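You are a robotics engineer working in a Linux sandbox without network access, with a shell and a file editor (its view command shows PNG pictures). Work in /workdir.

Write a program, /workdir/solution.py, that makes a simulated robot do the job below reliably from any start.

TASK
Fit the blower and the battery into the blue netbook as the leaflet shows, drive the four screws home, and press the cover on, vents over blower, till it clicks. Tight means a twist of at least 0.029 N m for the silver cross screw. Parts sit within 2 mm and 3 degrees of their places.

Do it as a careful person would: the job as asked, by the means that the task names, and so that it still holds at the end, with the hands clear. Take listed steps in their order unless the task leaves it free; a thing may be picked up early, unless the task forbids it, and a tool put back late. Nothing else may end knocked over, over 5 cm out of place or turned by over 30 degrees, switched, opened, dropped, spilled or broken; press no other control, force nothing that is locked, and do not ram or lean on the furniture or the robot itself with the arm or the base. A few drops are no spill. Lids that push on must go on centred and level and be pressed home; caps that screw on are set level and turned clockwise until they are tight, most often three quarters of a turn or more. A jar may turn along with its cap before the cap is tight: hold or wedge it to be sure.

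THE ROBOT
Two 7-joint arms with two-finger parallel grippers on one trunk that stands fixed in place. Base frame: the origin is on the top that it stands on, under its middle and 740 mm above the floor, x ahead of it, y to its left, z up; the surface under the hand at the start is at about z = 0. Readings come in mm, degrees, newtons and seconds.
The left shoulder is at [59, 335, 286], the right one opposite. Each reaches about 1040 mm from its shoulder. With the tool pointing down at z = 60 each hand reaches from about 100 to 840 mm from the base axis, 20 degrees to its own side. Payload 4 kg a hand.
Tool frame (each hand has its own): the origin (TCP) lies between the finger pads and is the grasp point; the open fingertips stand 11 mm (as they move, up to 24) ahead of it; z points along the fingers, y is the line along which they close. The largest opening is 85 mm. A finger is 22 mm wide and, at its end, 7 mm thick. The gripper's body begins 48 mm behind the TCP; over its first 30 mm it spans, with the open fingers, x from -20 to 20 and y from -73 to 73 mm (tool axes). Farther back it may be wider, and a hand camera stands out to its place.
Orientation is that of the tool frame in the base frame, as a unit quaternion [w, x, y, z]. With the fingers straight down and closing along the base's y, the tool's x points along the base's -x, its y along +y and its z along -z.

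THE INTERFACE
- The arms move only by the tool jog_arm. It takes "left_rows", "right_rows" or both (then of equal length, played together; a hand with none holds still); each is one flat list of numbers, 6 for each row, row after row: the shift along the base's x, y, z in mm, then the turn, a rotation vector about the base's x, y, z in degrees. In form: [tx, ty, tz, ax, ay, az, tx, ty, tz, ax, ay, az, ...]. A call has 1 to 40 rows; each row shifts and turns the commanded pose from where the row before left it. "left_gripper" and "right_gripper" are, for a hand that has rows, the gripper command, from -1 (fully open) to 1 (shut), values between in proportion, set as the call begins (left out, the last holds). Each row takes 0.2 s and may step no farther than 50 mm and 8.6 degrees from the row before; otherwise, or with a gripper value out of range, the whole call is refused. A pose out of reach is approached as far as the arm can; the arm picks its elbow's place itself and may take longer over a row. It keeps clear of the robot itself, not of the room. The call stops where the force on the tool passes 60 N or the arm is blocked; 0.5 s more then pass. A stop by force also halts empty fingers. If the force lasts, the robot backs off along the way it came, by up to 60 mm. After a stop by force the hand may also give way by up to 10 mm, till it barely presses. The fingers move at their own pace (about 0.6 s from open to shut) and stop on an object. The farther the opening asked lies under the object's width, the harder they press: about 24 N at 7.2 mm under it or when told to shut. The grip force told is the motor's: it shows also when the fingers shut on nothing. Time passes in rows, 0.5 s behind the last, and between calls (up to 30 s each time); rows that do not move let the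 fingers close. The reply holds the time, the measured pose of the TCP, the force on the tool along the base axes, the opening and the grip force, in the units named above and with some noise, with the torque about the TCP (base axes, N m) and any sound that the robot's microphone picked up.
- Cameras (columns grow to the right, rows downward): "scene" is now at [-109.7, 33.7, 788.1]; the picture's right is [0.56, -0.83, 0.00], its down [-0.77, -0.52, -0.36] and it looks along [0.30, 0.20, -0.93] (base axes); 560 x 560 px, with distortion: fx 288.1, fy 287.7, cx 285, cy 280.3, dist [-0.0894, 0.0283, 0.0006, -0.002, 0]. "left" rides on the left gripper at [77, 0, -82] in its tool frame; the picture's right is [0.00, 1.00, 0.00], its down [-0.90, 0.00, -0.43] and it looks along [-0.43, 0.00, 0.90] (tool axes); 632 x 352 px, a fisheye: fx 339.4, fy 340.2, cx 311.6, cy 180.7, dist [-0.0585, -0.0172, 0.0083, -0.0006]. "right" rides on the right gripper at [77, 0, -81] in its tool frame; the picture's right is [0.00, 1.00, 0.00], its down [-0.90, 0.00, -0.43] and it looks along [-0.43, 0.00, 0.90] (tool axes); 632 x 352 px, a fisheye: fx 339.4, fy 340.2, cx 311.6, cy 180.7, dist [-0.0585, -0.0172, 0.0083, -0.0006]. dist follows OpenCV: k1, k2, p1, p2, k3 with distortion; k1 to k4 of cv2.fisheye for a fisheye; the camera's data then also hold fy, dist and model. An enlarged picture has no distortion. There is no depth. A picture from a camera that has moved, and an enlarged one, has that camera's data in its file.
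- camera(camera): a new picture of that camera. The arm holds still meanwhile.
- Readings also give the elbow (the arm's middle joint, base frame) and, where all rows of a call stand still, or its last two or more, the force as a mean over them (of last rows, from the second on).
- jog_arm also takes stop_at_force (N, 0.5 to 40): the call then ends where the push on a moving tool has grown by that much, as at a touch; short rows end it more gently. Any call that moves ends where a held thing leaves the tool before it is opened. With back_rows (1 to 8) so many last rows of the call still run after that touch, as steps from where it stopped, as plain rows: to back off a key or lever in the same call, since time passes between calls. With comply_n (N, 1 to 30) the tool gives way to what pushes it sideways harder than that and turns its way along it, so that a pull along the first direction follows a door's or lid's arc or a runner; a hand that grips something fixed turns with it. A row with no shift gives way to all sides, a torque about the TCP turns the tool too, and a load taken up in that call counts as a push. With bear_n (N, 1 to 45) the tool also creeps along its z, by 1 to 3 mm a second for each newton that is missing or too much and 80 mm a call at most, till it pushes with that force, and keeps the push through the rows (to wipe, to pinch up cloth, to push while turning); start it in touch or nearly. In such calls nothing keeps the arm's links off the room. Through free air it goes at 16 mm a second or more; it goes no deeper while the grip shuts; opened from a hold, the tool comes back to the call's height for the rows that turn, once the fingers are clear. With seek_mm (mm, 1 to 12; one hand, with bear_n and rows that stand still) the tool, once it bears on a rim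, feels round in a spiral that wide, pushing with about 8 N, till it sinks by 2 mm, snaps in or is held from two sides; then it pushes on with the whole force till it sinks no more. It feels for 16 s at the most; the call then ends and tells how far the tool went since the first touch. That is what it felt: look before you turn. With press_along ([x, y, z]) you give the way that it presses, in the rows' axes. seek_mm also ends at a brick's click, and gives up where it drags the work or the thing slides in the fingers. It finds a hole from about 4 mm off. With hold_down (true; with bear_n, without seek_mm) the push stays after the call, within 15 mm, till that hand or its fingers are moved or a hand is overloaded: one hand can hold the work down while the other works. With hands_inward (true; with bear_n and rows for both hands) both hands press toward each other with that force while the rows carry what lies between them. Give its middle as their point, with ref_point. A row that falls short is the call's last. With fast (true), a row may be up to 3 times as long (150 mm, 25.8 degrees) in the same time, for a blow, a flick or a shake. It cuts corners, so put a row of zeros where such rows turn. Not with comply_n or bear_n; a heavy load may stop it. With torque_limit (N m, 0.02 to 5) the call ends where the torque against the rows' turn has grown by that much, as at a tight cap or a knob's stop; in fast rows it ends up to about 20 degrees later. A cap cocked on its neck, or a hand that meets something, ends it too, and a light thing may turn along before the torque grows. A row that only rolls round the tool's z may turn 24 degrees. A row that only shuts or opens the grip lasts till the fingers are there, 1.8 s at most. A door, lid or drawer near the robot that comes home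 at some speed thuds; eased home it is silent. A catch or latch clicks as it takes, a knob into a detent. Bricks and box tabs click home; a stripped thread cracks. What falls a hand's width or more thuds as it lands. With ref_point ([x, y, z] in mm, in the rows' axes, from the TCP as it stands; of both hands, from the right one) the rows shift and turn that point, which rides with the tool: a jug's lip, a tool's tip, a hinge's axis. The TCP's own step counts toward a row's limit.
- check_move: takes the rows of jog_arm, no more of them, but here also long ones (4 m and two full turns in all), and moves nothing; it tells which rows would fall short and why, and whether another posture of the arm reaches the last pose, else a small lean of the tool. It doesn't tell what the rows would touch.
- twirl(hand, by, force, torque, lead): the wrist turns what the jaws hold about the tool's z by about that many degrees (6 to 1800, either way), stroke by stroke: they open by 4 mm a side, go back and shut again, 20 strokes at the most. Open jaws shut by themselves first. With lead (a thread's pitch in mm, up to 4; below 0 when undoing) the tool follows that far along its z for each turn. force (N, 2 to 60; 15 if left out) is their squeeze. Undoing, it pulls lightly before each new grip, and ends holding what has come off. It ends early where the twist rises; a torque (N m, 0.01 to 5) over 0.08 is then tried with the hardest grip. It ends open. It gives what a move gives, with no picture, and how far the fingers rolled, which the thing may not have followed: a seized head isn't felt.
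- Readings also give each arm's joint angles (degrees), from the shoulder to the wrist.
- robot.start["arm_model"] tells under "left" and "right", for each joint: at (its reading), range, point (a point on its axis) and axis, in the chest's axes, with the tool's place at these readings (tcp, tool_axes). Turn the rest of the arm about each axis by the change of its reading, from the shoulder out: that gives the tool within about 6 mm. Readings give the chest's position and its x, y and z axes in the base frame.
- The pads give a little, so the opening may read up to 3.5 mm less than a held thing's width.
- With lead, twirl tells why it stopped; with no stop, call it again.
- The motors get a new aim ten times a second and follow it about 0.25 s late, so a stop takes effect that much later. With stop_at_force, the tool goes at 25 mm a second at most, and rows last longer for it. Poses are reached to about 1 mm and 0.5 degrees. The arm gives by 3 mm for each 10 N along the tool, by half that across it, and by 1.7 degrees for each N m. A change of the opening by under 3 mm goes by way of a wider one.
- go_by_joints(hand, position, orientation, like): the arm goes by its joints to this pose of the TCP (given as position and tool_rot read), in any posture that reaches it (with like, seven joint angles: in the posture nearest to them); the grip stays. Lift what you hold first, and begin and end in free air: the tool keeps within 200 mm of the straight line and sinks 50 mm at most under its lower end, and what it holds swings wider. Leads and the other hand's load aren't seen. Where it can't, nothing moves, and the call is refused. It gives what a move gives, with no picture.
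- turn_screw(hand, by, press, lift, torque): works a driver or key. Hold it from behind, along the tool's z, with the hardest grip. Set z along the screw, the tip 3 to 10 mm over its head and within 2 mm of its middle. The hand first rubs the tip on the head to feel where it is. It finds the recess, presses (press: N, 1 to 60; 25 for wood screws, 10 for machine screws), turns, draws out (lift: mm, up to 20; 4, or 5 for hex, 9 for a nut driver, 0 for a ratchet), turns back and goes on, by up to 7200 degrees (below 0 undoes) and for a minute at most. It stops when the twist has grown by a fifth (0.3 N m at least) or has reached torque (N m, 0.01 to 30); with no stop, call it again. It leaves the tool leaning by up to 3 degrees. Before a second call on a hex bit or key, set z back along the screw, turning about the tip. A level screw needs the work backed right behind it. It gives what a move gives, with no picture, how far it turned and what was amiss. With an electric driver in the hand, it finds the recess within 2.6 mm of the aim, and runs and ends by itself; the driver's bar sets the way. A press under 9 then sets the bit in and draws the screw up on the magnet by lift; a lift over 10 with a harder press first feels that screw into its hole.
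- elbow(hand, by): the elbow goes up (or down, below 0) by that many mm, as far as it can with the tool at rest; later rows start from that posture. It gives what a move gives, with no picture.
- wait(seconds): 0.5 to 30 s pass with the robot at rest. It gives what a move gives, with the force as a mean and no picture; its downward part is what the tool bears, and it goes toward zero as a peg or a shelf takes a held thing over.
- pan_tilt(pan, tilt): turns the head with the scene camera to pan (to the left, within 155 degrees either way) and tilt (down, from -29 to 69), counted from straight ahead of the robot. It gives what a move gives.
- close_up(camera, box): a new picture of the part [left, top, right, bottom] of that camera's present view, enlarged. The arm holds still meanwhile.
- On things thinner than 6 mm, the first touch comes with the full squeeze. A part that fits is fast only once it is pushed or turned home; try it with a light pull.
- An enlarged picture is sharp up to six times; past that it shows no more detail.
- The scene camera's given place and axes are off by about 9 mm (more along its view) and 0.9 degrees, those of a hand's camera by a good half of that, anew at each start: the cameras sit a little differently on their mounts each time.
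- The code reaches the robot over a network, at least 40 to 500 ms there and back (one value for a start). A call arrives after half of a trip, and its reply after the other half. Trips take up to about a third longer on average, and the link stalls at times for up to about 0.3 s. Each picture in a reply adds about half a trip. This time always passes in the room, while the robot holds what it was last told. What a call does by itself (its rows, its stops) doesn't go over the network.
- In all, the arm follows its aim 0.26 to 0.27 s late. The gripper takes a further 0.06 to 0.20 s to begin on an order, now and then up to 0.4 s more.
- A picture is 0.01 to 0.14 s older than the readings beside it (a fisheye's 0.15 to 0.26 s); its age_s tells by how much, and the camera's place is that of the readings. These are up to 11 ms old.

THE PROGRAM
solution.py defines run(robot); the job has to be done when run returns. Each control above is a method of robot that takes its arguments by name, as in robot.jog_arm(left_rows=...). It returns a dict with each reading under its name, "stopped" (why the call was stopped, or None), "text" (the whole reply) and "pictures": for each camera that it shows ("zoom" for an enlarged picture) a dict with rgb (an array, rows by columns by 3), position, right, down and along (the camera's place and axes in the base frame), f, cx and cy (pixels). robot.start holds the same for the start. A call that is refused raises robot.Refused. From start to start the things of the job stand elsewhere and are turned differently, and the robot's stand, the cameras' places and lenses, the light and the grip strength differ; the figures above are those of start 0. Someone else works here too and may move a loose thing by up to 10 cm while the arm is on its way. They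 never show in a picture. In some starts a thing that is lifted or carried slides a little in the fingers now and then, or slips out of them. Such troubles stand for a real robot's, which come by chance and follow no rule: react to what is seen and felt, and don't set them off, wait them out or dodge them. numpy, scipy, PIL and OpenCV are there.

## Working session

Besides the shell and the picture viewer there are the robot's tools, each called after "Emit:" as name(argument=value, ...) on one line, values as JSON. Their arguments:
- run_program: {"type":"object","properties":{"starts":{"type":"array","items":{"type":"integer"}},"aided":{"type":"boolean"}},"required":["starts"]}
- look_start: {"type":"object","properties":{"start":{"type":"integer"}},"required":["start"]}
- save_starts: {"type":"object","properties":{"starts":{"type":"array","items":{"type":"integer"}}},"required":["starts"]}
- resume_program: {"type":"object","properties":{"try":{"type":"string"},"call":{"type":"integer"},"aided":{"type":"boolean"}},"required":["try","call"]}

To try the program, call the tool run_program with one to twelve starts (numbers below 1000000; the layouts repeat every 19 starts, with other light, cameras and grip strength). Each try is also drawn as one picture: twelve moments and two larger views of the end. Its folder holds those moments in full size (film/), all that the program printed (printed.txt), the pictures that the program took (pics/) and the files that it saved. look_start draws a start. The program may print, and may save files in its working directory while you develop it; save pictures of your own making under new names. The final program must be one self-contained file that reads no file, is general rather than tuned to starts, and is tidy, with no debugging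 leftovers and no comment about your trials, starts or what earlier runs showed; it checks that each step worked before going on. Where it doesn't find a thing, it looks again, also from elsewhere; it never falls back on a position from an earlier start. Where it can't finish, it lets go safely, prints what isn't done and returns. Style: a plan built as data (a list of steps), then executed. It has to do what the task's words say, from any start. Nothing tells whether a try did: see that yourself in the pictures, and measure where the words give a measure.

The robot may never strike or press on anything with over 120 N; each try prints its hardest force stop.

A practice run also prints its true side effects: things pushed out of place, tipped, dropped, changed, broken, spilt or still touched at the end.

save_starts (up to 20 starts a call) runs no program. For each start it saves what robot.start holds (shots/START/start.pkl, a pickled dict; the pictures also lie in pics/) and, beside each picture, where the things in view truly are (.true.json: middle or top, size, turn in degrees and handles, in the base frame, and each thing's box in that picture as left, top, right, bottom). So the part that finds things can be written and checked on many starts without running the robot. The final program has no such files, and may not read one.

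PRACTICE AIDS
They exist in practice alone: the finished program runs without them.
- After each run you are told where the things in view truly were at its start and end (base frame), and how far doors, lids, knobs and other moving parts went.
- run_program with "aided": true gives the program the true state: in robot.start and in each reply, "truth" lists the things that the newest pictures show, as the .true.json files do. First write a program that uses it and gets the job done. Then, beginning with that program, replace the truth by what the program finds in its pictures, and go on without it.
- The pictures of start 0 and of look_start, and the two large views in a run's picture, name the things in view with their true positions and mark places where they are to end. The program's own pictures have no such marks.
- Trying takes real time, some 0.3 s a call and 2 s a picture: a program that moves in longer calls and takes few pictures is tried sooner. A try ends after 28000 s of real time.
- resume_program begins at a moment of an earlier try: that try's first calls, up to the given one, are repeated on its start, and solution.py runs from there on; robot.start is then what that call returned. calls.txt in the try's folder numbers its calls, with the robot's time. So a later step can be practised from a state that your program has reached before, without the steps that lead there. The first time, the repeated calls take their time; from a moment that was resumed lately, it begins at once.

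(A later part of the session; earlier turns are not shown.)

```bash
cd /workdir; ls; ls src dev; wc -l src/*; cat build.sh; cat src/a_geometry.py src/b_models.py
```

```text
__pycache__
build.sh
dev
mont.py
pics
runs
shots
solution.py
src
start0
tools_show.py
dev:
am3.py
base.py
data.py
e1.py
e10.py
e11.py
e12.py
e13.py
e14.py
e15.py
e16.py
e17.py
e18.py
e2.py
e3.py
e4.py
e5.py
e6.py
e7.py
e8.py
e9.py
hooks.py
kin.py
lm.py
m1.py
mock.py
pm.py
refine.py
s1.py
s2.py
t1.py
t10.py
t2.py
t3.py
t4.py
t5.py
t6.py
t7.py
t8.py
t9.py
v.py
x1.py
x2.py
x3.py

src:
a_geometry.py
b_models.py
c_vision.py
d_finding.py
e_arms.py
f_motion.py
g_bench.py
   82 src/a_geometry.py
  148 src/b_models.py
  239 src/c_vision.py
  111 src/d_finding.py
  117 src/e_arms.py
  298 src/f_motion.py
  204 src/g_bench.py
 1199 total
#!/bin/sh
cd /workdir; cat src/[a-y]_*.py "$@" > solution.py; python3 -m py_compile solution.py
import contextlib
import itertools
from collections import namedtuple

import cv2
import numpy as np
from scipy.optimize import least_squares
from scipy.spatial.transform import Rotation


class Trouble(Exception):
    """Something that a step cannot put right by itself."""


# ---------------------------------------------------------------- frames

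def frame(shift=(0, 0, 0), turn=(0, 0, 0)):
    """A 4 x 4 pose from a shift and a rotation vector."""
    pose = np.eye(4)
    pose[:3, :3] = cv2.Rodrigues(np.radians(np.array(turn, float)))[0]
    pose[:3, 3] = shift
    return pose


def flat(x=0.0, y=0.0, z=0.0, yaw=0.0):
    return frame((x, y, z), (0, 0, yaw))


def apply(pose, points):
    return np.asarray(points, float) @ pose[:3, :3].T + pose[:3, 3]


def inverse(pose):
    return np.linalg.inv(pose)


def turn_of(pose):
    return np.degrees(Rotation.from_matrix(pose[:3, :3]).as_rotvec())


def yaw_of(pose):
    return np.degrees(np.arctan2(pose[1, 0], pose[0, 0]))


def tilt_of(pose):
    return np.degrees(np.arccos(np.clip(pose[2, 2], -1, 1)))


def apart(a, b):
    """The level distance between two poses."""
    return np.hypot(*(a - b)[:2, 3])


def length(vectors):
    return np.linalg.norm(vectors, axis=-1)


def unit(vectors):
    return vectors / np.maximum(length(vectors), 1e-9)[..., None]


def corners(*spans):
    return np.array(list(itertools.product(*spans)), float)


DOWN = frame(turn=(0, 180, 0))
Box = namedtuple("Box", "pose half")


def box(pose, *spans):
    spans = np.array(spans, float)
    return Box(pose @ frame(spans.mean(1)), (spans[:, 1] - spans[:, 0]) / 2)


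def box_corners(block):
    return apply(block.pose, corners(*[(-half, half) for half in block.half]))


def box_distance(block, points):
    excess = np.abs(apply(inverse(block.pose), points)) - block.half
    return length(np.maximum(excess, 0)) + np.minimum(excess.max(-1), 0)


# ---------------------------------------------------------------- what the things look like

def disc(u, v, radius, start=0, end=360):
    angles = np.radians(np.arange(start, end + 1e-6, 15))
    return np.stack([u + radius * np.cos(angles), v + radius * np.sin(angles)], 1)


def rect(u0, u1, v0, v1, radius=0):
    centres = ((u1 - radius, v1 - radius), (u0 + radius, v1 - radius),
               (u0 + radius, v0 + radius), (u1 - radius, v0 + radius))
    return np.vstack([disc(u, v, radius, 90 * i, 90 * i + 90) for i, (u, v) in enumerate(centres)])


def around(u, v, half):
    return rect(u - half, u + half, v - half, v + half)


# How a part stands out from what lies round it, as weights on red, green and blue.
LIGHTER, BLUER, GREENER = np.array([[.58, .58, .58], [-.75, -.2, .95], [-.5, 1, -.5]])
DARKER, WARMER, ANYHOW = -LIGHTER, -BLUER, np.zeros(3)
MAT, BLUE, BLACK = (95, 120, 100), (40, 75, 130), (45, 45, 47)
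GREY, SILVER, WHITE = (125, 125, 130), (155, 155, 162), (205, 205, 205)
COPPER, BRASS, GREEN = (160, 95, 55), (170, 135, 50), (35, 145, 55)

# A part is an outline at the height `top`; a solid one reaches down to `bottom`.
Part = namedtuple("Part", "outline top colour contrast bottom", defaults=(None, None))


class Model:
    """A thing as painted parts (to find it) and as points on their edges (to measure it)."""

    def __init__(self, parts, level, spacing, round_=False):
        self.parts, self.level, self.round = parts, level, round_
        outlines = np.vstack([part.outline for part in parts])
        self.radius = length(outlines).max()
        self.grain = self.radius / 400
        self.rasters = [self.raster(part.outline) for part in parts]
        rows = []
        for index, part in enumerate(parts):
            if part.contrast is None:
                continue
            ring = np.vstack([part.outline, part.outline[:1]])
            run = np.r_[0, np.cumsum(length(np.diff(ring, axis=0)))]
            count = max(6, int(run[-1] / spacing))
            stations = (np.arange(count) + 0.5) * run[-1] / count
            before, points, after = (np.stack([np.interp(stations + ds, run, ring[:, i]) for i in (0, 1)], 1)
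                                     for ds in (-0.4, 0, 0.4))
            for point, (du, dv), straight in zip(points, unit(after - before), length(after - before) > 0.78):
                if straight:
                    bottom = part.top if part.bottom is None else part.bottom
                    rows.append([*point, part.top, dv, -du, 0, bottom, index, *part.contrast])
        rows = np.array(rows)
        self.points, self.normals, self.bottoms = rows[:, :3], rows[:, 3:6], rows[:, 6]
        self.owners, self.contrasts = rows[:, 7].astype(int), rows[:, 8:]

    def raster(self, outline):
        image = np.zeros((803, 803), np.uint8)
        return cv2.fillPoly(image, [np.round(outline / self.grain + 401).astype(np.int32)], 1) > 0

    def edges(self, eye):
        """The edge points as seen from `eye` (in the thing's axes), and which of them show."""
        points = self.points.copy()
        facing = np.sum(self.normals * (eye - points), 1) > 0
        points[facing, 2] = self.bottoms[facing]
        rays = eye - points
        shown = np.full(len(points), eye[2] > points[:, 2].max())
        outside = points + 0.5 * self.normals
        for index, (part, raster) in enumerate(zip(self.parts, self.rasters)):
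            if part.bottom is None:
                continue
            for height in np.linspace(part.bottom, part.top, 3):
                rise = np.maximum(height - points[:, 2], 0)
                crossing = outside + rays * (rise / np.maximum(rays[:, 2], 1))[:, None]
                column, row = np.clip(np.round(crossing[:, :2] / self.grain + 401), 0, 802).astype(int).T
                shown &= ~(raster[row, column] & (self.owners < index) & (part.top > points[:, 2] + 0.05))
        return points, shown

    def painted(self, yaw, scale):
        """The thing from above, `scale` mm a pixel, and the pixels that belong to it or its edge."""
        half, fine = int(self.radius / scale) + 4, 3
        size = (2 * half + 1) * fine
        image, mask = np.full((size, size, 3), MAT, np.uint8), np.zeros((size, size), np.uint8)
        for part in self.parts:
            outline = part.outline @ flat(yaw=yaw)[:2, :2].T * fine / scale + (size - 1) / 2
            cv2.fillPoly(image, [np.round(outline).astype(np.int32)], part.colour)
            cv2.fillPoly(mask, [np.round(outline).astype(np.int32)], 1)
        image = cv2.resize(image, (2 * half + 1,) * 2, interpolation=cv2.INTER_AREA)
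        return image, cv2.dilate(mask[1::fine, 1::fine], np.ones((5, 5), np.uint8))


HOLES = ((-107, -60), (-60, -17), (60, -17), (107, -60))
TABS = [(u, v + 50) for u, v in HOLES]

NETBOOK = Model([
    Part(rect(-139.9, 139.9, -94.9, 94.9, 6), 24, BLUE, BLUER, 4.5),
    Part(rect(-137.8, 137.8, -92.8, 92.8, 4), 23.6, BLACK, WARMER),
    Part(rect(-133, 133, -89, 89), 10, GREY),
    Part(rect(-40, 133, 4, 88), 12.6, BLUE, BLUER),
    Part(rect(-110, -58, 75, 90), 20, COPPER),
    Part(rect(12, 44, 36, 68), 14.8, SILVER, LIGHTER),
    Part(rect(66, 88, 30, 74), 15, MAT),
    Part(rect(68.9, 85.1, 35.9, 62.1), 15.6, WHITE, LIGHTER),
    Part(rect(19.9, 40.1, 4.9, 11.1), 15.6, WHITE, LIGHTER),
    *[Part(rect(119.9, 135.1, v - 7.1, v + 7.1), 18.1, WHITE, LIGHTER) for v in (18, 42, 66)],
    *[Part(rect(u - 9, u + 9, -88, -29), 18, BLACK) for u in (-125, 125)],
    *[Part(disc(u, v, 4.2), 16.4, BRASS, WARMER) for u, v in HOLES],
], level=16, spacing=5)

BLOWER = Model([
    Part(rect(24, 35.7, -4.1, 6.1), 4.9, BLACK, DARKER, 4.3),
    Part(rect(-35.7, -16, -24.1, -13.9), 4.9, BLACK, DARKER, 4.3),
    Part(disc(30, 1, 2), 4.9, MAT),
    Part(disc(-30, -19, 2), 4.9, MAT),
    Part(np.vstack([disc(0, -3, 24.45, 180, 360), [[24.45, 27.8], [-24.45, 27.8]]]), 8.2, SILVER, ANYHOW, 0.9),
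    Part(disc(0, -3, 17.45), 8.3, (70, 70, 72), DARKER),
    Part(disc(0, -3, 6.8), 9, WHITE, LIGHTER),
], level=8, spacing=2)

BATTERY = Model([
    *[Part(around(u, v, 7), 8, BLACK, DARKER, 7.2) for u, v in TABS],
    *[Part(disc(u, v, 2.25), 7.8, MAT, LIGHTER) for u, v in TABS],
    Part(rect(20.5, 39.5, 26, 34), 7, WHITE),
    Part(rect(-99.8, 99.8, -25.85, 25.85), 9, BLACK, DARKER, -0.5),
    Part(rect(58, 94.4, -3.35, 18.7), 9.7, WHITE, LIGHTER),
], level=10, spacing=3)

STRIPS = (73.7, -66.1)
COVER = Model([
    Part(rect(-139.9, 139.9, -94.9, 94.9, 8), 5.4, BLUE, BLUER, 3),
    *[Part(rect(u - 1.35, u + 1.35, v - 6.45, v + 6.45), 6.5, BLACK, DARKER)
      for u in np.linspace(-110.8, -58.8, 11) for v in (24, 40, 56)],
    Part(rect(-22, 60, -33, -4), 6, (45, 70, 110)),
    *[Part(rect(-109.7, 109.7, v - 4.9, v + 4.9, 2), 12.6, BLACK, WARMER, 7) for v in STRIPS],
], level=6, spacing=5)

DRIVER = Model([
    Part(disc(0, 0, 8.5), 39.7, GREEN, GREENER),
    Part(disc(0, 0, 8.6), 127, GREEN, None, 40.5),
    Part(disc(0, 0, 9.5), 128.2, GREEN, GREENER + LIGHTER / 2),
], level=128, spacing=1, round_=True)

FOOT = Model([
    Part(disc(0, 0, 29.9), 5.2, BLACK, DARKER, 0.4),
    Part(disc(0, 0, 11), 39, BLACK, None, 5.2),
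], level=4, spacing=3, round_=True)

SCREW = Model([Part(disc(0, 0, 3.05), 12, SILVER, ANYHOW)], level=12, spacing=0.5, round_=True)
```

```bash
cd /workdir; cat src/c_vision.py src/d_finding.py
```

```text
# ---------------------------------------------------------------- pictures

class View:
    """An enlarged picture. `mount` is the shared correction of its camera's given place and axes."""

    def __init__(self, picture, carrier, mount):
        self.rgb = picture["rgb"].astype(np.float32)
        self.f, self.centre = picture["f"], np.array([picture["cx"], picture["cy"]])
        self.carrier, self.mount, self.aim = carrier, mount, np.eye(4)
        self.aim[:3, :3] = carrier[:3, :3].T @ axes_of(picture)
        self.clear = (self.rgb.sum(-1) > 0).astype(np.uint8)
        self.clear[:2] = self.clear[-2:] = self.clear[:, :2] = self.clear[:, -2:] = 0

    @property
    def camera(self):
        return self.carrier @ frame(self.mount[:3], self.mount[3:]) @ self.aim

    def pixels(self, points):
        local = apply(inverse(self.camera), points)
        return self.centre + self.f * local[..., :2] / np.maximum(local[..., 2:], 1e-3)

    def ground(self, pixels, height):
        """Where the rays through these pixels meet the level plane at `height`."""
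        camera, offsets = self.camera, (np.asarray(pixels, float) - self.centre) / self.f
        rays = offsets @ camera[:3, :2].T + camera[:3, 2]
        return camera[:3, 3] + rays * (height - camera[2, 3]) / np.minimum(rays[..., 2:], -0.05)

    def sample(self, points):
        """The colours at a grid of points, and where they are not hidden."""
        pixels = np.clip(self.pixels(points), -9, 9999).astype(np.float32)
        return (cv2.remap(self.rgb, pixels, None, cv2.INTER_LINEAR),
                cv2.remap(self.clear, pixels, None, cv2.INTER_NEAREST) > 0)

    def hide(self, points):
        """Mark the convex body with these corners as part of the robot."""
        ahead = apply(inverse(self.camera), points)[:, 2] > 5
        if ahead.sum() > 2:
            hull = cv2.convexHull(np.clip(self.pixels(points[ahead]), -2e4, 2e4).astype(np.int32))
            cv2.fillConvexPoly(self.clear, hull, 0)


def axes_of(picture):
    left, _, right = np.linalg.svd(np.stack([picture["right"], picture["down"], picture["along"]], 1))
    return left @ right


class Chart:
    """Pictures laid flat on a level plane. Columns run along x, rows along y.

    Where pictures overlap the sharpest counts, but the first picture's camera goes before others.
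    """

    def __init__(self, views, low, high, height, scale):
        self.low, self.scale = np.array(low[:2], float), scale
        xs, ys = (np.arange(low[i], high[i], scale) for i in (0, 1))
        self.rgb = np.zeros((len(ys), len(xs), 3), np.float32)
        self.views, self.height, self.source = views, height, np.full(self.rgb.shape[:2], -1)
        sharpness = np.zeros(self.rgb.shape[:2], np.float32)
        for index, view in enumerate(views):
            reach = view.ground(corners(*[(0, len(view.rgb))] * 2), height)[:, :2]
            (c0, r0), (c1, r1) = np.maximum(self.cell([reach.min(0), reach.max(0)]), 0).astype(int)
            grid = np.stack(np.broadcast_arrays(xs[c0:c1], ys[r0:r1, None], height), -1)
            if not grid.size:
                continue
            detail = view.f / length(grid - view.camera[:3, 3])
            sharp, view.rgb = view.rgb, cv2.GaussianBlur(view.rgb, (0, 0), max(0.3, 0.4 * scale * detail.mean()))
            colours, clear = view.sample(grid)
            view.rgb = sharp
            detail += 100 * (view.mount is views[0].mount)
            better = clear & (detail > sharpness[r0:r1, c0:c1])
            self.rgb[r0:r1, c0:c1][better] = colours[better]
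            sharpness[r0:r1, c0:c1][better] = detail[better]
            self.source[r0:r1, c0:c1][better] = index
        self.seen = sharpness > 0

    def cell(self, points):
        return (np.asarray(points, float)[..., :2] - self.low) / self.scale

    def place(self, cells):
        return self.low + np.asarray(cells, float) * self.scale

    def at(self, mask, points):
        column, row = np.moveaxis(np.clip(self.cell(points), 0, np.array(mask.shape[::-1]) - 1).astype(int), -1, 0)
        return mask[row, column]

    def filled(self, outline):
        hull = cv2.convexHull(np.round(self.cell(outline)).astype(np.int32))
        return cv2.fillConvexPoly(np.zeros(self.seen.shape, np.uint8), hull, 1) > 0

    def shadow(self, blocks):
        """The part of the chart in which these boxes show."""
        mask = np.zeros_like(self.seen)
        for index in np.unique(self.source[self.seen]):
            view, part = self.views[index], self.source == index
            for block in blocks:
                mask |= part & self.filled(view.ground(view.pixels(box_corners(block)), self.height))
        return mask


def shades(rgb):
    """Brightness and two colour differences; light and colour cast only add to them."""
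    red, green, blue = np.moveaxis(np.log(np.asarray(rgb, np.float32) + 10), -1, 0)
    return np.stack([(red + green + blue) / 3, blue - red, green - (red + blue) / 2], -1)


def peaks(score, spacing, count, least):
    """The highest separate peaks of a picture, as (column, row, value)."""
    score, found = score.copy(), []
    while len(found) < count and score.max() > least:
        row, column = np.unravel_index(score.argmax(), score.shape)
        found.append((column, row, score[row, column]))
        cv2.circle(score, (int(column), int(row)), int(spacing), float(least), -1)
    return found


def likely_poses(model, views, low, high, base=0.0, count=4):
    """Level poses, within a rectangle of the table, at which the pictures resemble the model."""
    scale = model.radius / 32
    margin = (int(model.radius / scale) + 4) * scale
    chart = Chart(views, np.subtract(low, margin), np.add(high, margin + scale), base + model.level, scale)
    if not chart.seen.any():
        return []
    image = shades(chart.rgb)
    image[~chart.seen] = np.median(image[chart.seen], 0)
    image = cv2.GaussianBlur(image - image.mean((0, 1)), (0, 0), 0.8)
    found = []
    for yaw in np.arange(0, 1 if model.round else 360, 6):
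        paint, mask = model.painted(yaw, scale)
        mask = (mask / mask.sum()).astype(np.float32)
        paint = cv2.GaussianBlur(shades(paint), (0, 0), 0.8)
        paint -= np.einsum("ij,ijk->k", mask, paint)
        power = np.einsum("ij,ijk->", mask, paint ** 2)
        inner = np.s_[len(mask) // 2:-(len(mask) // 2), len(mask) // 2:-(len(mask) // 2)]
        spread = (cv2.filter2D((image ** 2).sum(-1), -1, mask) - (cv2.filter2D(image, -1, mask) ** 2).sum(-1))[inner]
        score = cv2.matchTemplate(image, paint * mask[..., None], cv2.TM_CCORR)
        score /= np.sqrt(power * (np.maximum(spread, 0) + 0.1 * power))
        found += [(value, flat(*(chart.place((column, row)) + margin), base, yaw))
                  for column, row, value in peaks(score, 16, 2, 0.25)]
    best = []
    for _, pose in sorted(found, key=lambda entry: -entry[0]):
        if all(apart(pose, other) > model.radius / 4 or pose[:2, 0] @ other[:2, 0] < 0.9 for other in best):
            best.append(pose)
    return best[:count]


Match = namedtuple("Match", "view shown points pixels across found offsets")
Fit = namedtuple("Fit", "pose score shown")


def match_edges(model, pose, view, reach):
    """For each edge point that shows, the strongest fitting edge within `reach` mm across it."""
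    eye = view.camera[:3, 3]
    points, shown = model.edges(apply(inverse(pose), eye))
    places, normals = apply(pose, points), model.normals @ pose[:3, :3].T
    tangents = np.cross(pose[:3, 2], normals)
    pixel = np.median(length(places - eye)) / view.f
    step = max(pixel * 0.7, reach / 12)
    count = int(np.ceil(max(reach, 2 * pixel) / step))
    offsets = np.arange(-count - 3, count + 4) * step
    lines = places[:, None] + offsets[:, None] * normals[:, None]
    samples = [view.sample(lines + side * step * tangents[:, None]) for side in (-1.5, 0, 1.5)]
    shown &= samples[1][1].all(1)
    colours = sum(sample[0] for sample in samples) / 3
    inward = cv2.filter2D(colours, -1, np.array([[0.5, 1, 0, -1, -0.5]]))[:, 2:-2]
    strength = np.where(model.contrasts.any(1)[:, None], np.sum(inward * model.contrasts[:, None], -1), length(inward))
    strength /= colours.mean((1, 2))[:, None] + 30
    middle, inner = strength[:, 1:-1], offsets[3:-3]
    ridges = (middle >= strength[:, :-2]) & (middle >= strength[:, 2:]) & (middle > 0.07)
    best = np.argmax(ridges * np.minimum(middle, 0.6) * np.exp(-(inner / inner[-1]) ** 2), 1)
    rows = np.arange(len(best))
    a, b, c = (strength[rows, best + i] for i in range(3))
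    offset = inner[best] + step * np.clip(0.5 * (c - a) / np.maximum(2 * b - a - c, 1e-6), -1, 1)
    edge = places + offset[:, None] * normals
    pixels = view.pixels(edge)
    across = unit(view.pixels(edge + tangents) - pixels)[:, ::-1] * (1, -1) * (length(edge - eye) / view.f)[:, None]
    slack = max(0.45, 1.2 * pixel)
    return Match(view, shown, points[shown], pixels[shown], across[shown] * 0.45 / slack,
                 ridges[rows, best][shown], offset[shown] / slack)


LEVEL = (10, 10, 0, 0, 0, 10)
LOOSE = (10, 10, 6, 4, 4, 10)


def measure(model, views, pose, reach, play=LEVEL, pivot=None, mount=None, mount_play=(6, 6, 6, .6, .6, .6)):
    """Fit the model's edges to the pictures.

    `play` is how far the pose may be off along and about the axes of `pivot`. With `mount`,
    that camera's correction is fitted too. The score is the share of edge points that agree.
    """
    pivot = pose if pivot is None else pivot
    rest, play = inverse(pivot) @ pose, np.array(play, float)

    def posed(values):
        if mount is not None:
            mount[:] = values[6:] * mount_play
        return pivot @ frame(values[:3] * play[:3], values[3:6] * play[3:]) @ rest

    def errors(values):
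        trial = posed(values)
        misses = np.concatenate([np.sum((m.view.pixels(apply(trial, m.points)) - m.pixels) * m.across, 1)[m.found]
                                 for m in matches]) / width
        return np.r_[misses / np.sqrt(1 + np.abs(misses)) / (1 + misses ** 2 / 16) ** 0.25, 0.7 * values]

    values = np.zeros(6) if mount is None else np.r_[np.zeros(6), mount / mount_play]
    for reach in np.geomspace(max(reach, 1), 0.8, 5):
        matches = [match_edges(model, posed(values), view, reach) for view in views]
        width = reach / 3
        values = least_squares(errors, values, method="lm", diff_step=None, xtol=1e-4, max_nfev=120).x
    pose = posed(values)
    matches = [match_edges(model, pose, view, 0.8) for view in views]
    agree = np.concatenate([m.found & (np.abs(m.offsets) < 1) for m in matches])
    return Fit(pose, agree.sum() / (len(agree) + 4), np.any([m.shown for m in matches], 0).mean())


def convincing(fit):
    return fit.score > 0.6 and fit.shown > 0.2


def fit_lying(model, views, pose, reach):
    """Fit a thing that most likely lies level at the pose's height, but may not."""
    level = measure(model, views, flat(*pose[:3, 3], yaw_of(pose)), reach)
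    if model.round or level.score > 0.93:
        return level
    loose = max((measure(model, views, start, reach, LOOSE) for start in (pose, level.pose)), key=lambda fit: fit.score)
    return loose if loose.score > level.score + 0.04 else level


def search(model, views, low, high, base):
    """The best fit of the model within a rectangle of the table, or None if there is no good one."""
    fits = []
    for pose in likely_poses(model, views, low, high, base):
        showing = [view for view in views if view.sample(apply(pose, model.points)[None])[1].mean() > 0.1]
        if showing:
            fits.append(fit_lying(model, showing, pose, 2 + model.radius / 16))
            if fits[-1].score > 0.9 and fits[-1].shown > 0.8:
                break
    return max(filter(convincing, fits), key=lambda fit: fit.score * min(fit.shown, 0.6), default=None)


# ---------------------------------------------------------------- finding screws

Sighting = namedtuple("Sighting", "pose ring cross")


def fourfold(image, centre, scale):
    """How much of the pattern round this pixel repeats with each quarter turn."""
    rings = np.multiply.outer(np.arange(1.2, 2.2, 0.15), np.exp(2j * np.pi * np.arange(48) / 48)) / scale
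    samples = cv2.remap(image, np.float32(centre[0] + rings.real), np.float32(centre[1] + rings.imag), cv2.INTER_LINEAR)
    power = (np.abs(np.fft.rfft(samples) / 48) ** 2).mean(0)
    return power[4::4].sum() / (power[2:].sum() + 0.012 ** 2)


def screw_heads(views, middle, radius, base, count=1):
    """Where a round head with a cross in it shows, for screws that stand at the height `base`."""
    scale = 0.1 if radius < 20 else 0.22
    chart = Chart(views, middle[:2] - radius - 4, middle[:2] + radius + 4, base + SCREW.level, scale)
    if not chart.seen.any():
        return []
    image = cv2.GaussianBlur(shades(chart.rgb), (0, 0), max(0.7, 0.16 / scale)) * np.float32((1, 2, 4))
    slopes = (cv2.Sobel(image, -1, 1, 0) + 1j * cv2.Sobel(image, -1, 0, 1)) / (8 * scale)
    power = (np.abs(slopes) ** 2).sum(-1) + 0.05 ** 2
    weight, direction = power ** 0.25, (slopes ** 2).sum(-1) / power
    steps = np.arange(-int(4.5 / scale), int(4.5 / scale) + 1) * scale
    offsets = steps + 1j * steps[:, None]

    def gather(values, kernel):
        return cv2.filter2D(values.astype(np.float32), -1, kernel.astype(np.float32))

    rim, outward = np.exp(-((np.abs(offsets) - 3.1) / 0.5) ** 2), np.exp(2j * np.angle(offsets))
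    ring = (gather(weight * direction.real, rim * outward.real)
            + gather(weight * direction.imag, rim * outward.imag)) / gather(weight, rim)
    ring *= cv2.erode(chart.seen.astype(np.uint8), np.ones((int(5 / scale),) * 2), borderValue=0)
    return [Sighting(flat(*chart.place((column, row)), base), value, fourfold(image[..., 0], (column, row), scale))
            for column, row, value in peaks(ring, 5 / scale, count, 0.45)]


# ---------------------------------------------------------------- the table and what stands on it

def table_pixels(chart):
    """Where the chart shows the bare green table."""
    tint = cv2.GaussianBlur(shades(chart.rgb), (0, 0), 0.8)
    greenish = chart.seen & (tint[..., 2] > 0.08) & (tint[..., 2] < 0.5)
    usual = np.median(tint[greenish], 0) if greenish.any() else np.zeros(3)
    return chart.seen & np.all(np.abs(tint - usual) < (0.9, 0.25, 0.45 * usual[2]), -1)


def morph(mask, operation, size):
    kernel = cv2.getStructuringElement(cv2.MORPH_ELLIPSE, (2 * int(size) + 1,) * 2)
    return cv2.morphologyEx(mask.astype(np.uint8), operation, kernel) > 0


def patches(chart, mask, least, most=np.inf):
    """The outlines, on the table, of the mask's patches whose area lies within these bounds."""
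    outlines, _ = cv2.findContours(mask.astype(np.uint8), cv2.RETR_EXTERNAL, cv2.CHAIN_APPROX_SIMPLE)
    return [chart.place(outline[:, 0]).astype(np.float32) for outline in outlines
            if least < cv2.contourArea(outline) * chart.scale ** 2 < most]


def specks(views, low, high, blocks):
    """The places of screw-sized things that lie by themselves on the table, outside these boxes."""
    chart = Chart(views, low, high, 9, 0.5)
    table = table_pixels(chart)
    other = morph(~table, cv2.MORPH_CLOSE, 2) & ~chart.shadow(blocks)
    found = []
    for outline in patches(chart, other, 9, 130):
        middle, radius = cv2.minEnclosingCircle(outline)
        if radius < 10 and chart.at(table, disc(*middle, radius + 2)).mean() > 0.7:
            found.append(np.array(middle))
    return found


def leaflet_box(chart, table, hull):
    """The leaning board whose foot is the hull's longest side that faces the robot."""
    sides = [(a, b) for a, b in zip(hull, np.roll(hull, -1, 0)) if a[1] - b[1] > 1.5 * abs(a[0] - b[0])]
    left, right = max(sides, key=lambda side: length(side[0] - side[1]))
    along = unit(left - right)
    on_line = hull[np.abs((hull - right) @ (along[1], -along[0])) < 9] @ along - right @ along
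    ends = np.array([on_line.min(), on_line.max()])
    free = chart.at(table, right + np.outer(ends + (-14, 14), along))
    ends += max(0, 420 - np.ptp(ends)) * np.where(free, 0, (-1, 1))
    foot = flat(*right, 0, np.degrees(np.arctan2(-along[0], along[1])))
    return box(foot @ frame(turn=(0, 19, 0)), (0, 200), ends, (-100, 285))


def surroundings(views, known):
    """Boxes for the walls, the leaflets and whatever else stands on the table besides the `known` boxes."""
    chart = Chart(views, (-120, -1100), (900, 1200), 0, 2)
    table = table_pixels(chart)
    top = np.vstack(patches(chart, morph(table, cv2.MORPH_OPEN, 6), 20000))
    (_, right), (far, left) = top.min(0), top.max(0)
    walls = [box(flat(), (far, 3000), (-3000, 3000), (0, 3000)), box(flat(), (-3000, 3000), (left, 3000), (0, 3000))]
    (_, r0), (c1, r1) = chart.cell([(0, right + 30), (far - 30, left - 30)]).astype(int)
    busy = np.zeros_like(table)
    busy[r0:r1, :c1] = (morph(chart.seen, cv2.MORPH_ERODE, 10) & ~table)[r0:r1, :c1]
    busy &= ~morph(chart.shadow(known), cv2.MORPH_DILATE, 4)
    tint = shades(chart.rgb) - np.median(shades(chart.rgb[table]), 0)
    paper = busy & (tint[..., 0] > 0) & (np.abs(tint[..., 1]) < 0.35)
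    leaflets = []
    for outline in patches(chart, morph(morph(paper, cv2.MORPH_CLOSE, 2), cv2.MORPH_OPEN, 1), 20000):
        hull = cv2.convexHull(outline)[:, 0]
        leaflets.append(leaflet_box(chart, table, hull))
        busy &= ~morph(chart.filled(hull), cv2.MORPH_DILATE, 5)
    clutter = []
    for outline in patches(chart, morph(busy, cv2.MORPH_OPEN, 2), 170):
        middle, (long, wide), yaw = cv2.minAreaRect(outline)
        clutter.append(box(flat(*middle, 0, yaw), (-long / 2 - 1, long / 2 + 1), (-wide / 2 - 1, wide / 2 + 1),
                           (0, np.clip(min(long, wide) / 2, 22, 80))))
    return {"walls": walls, "leaflets": leaflets, "clutter": clutter}
```

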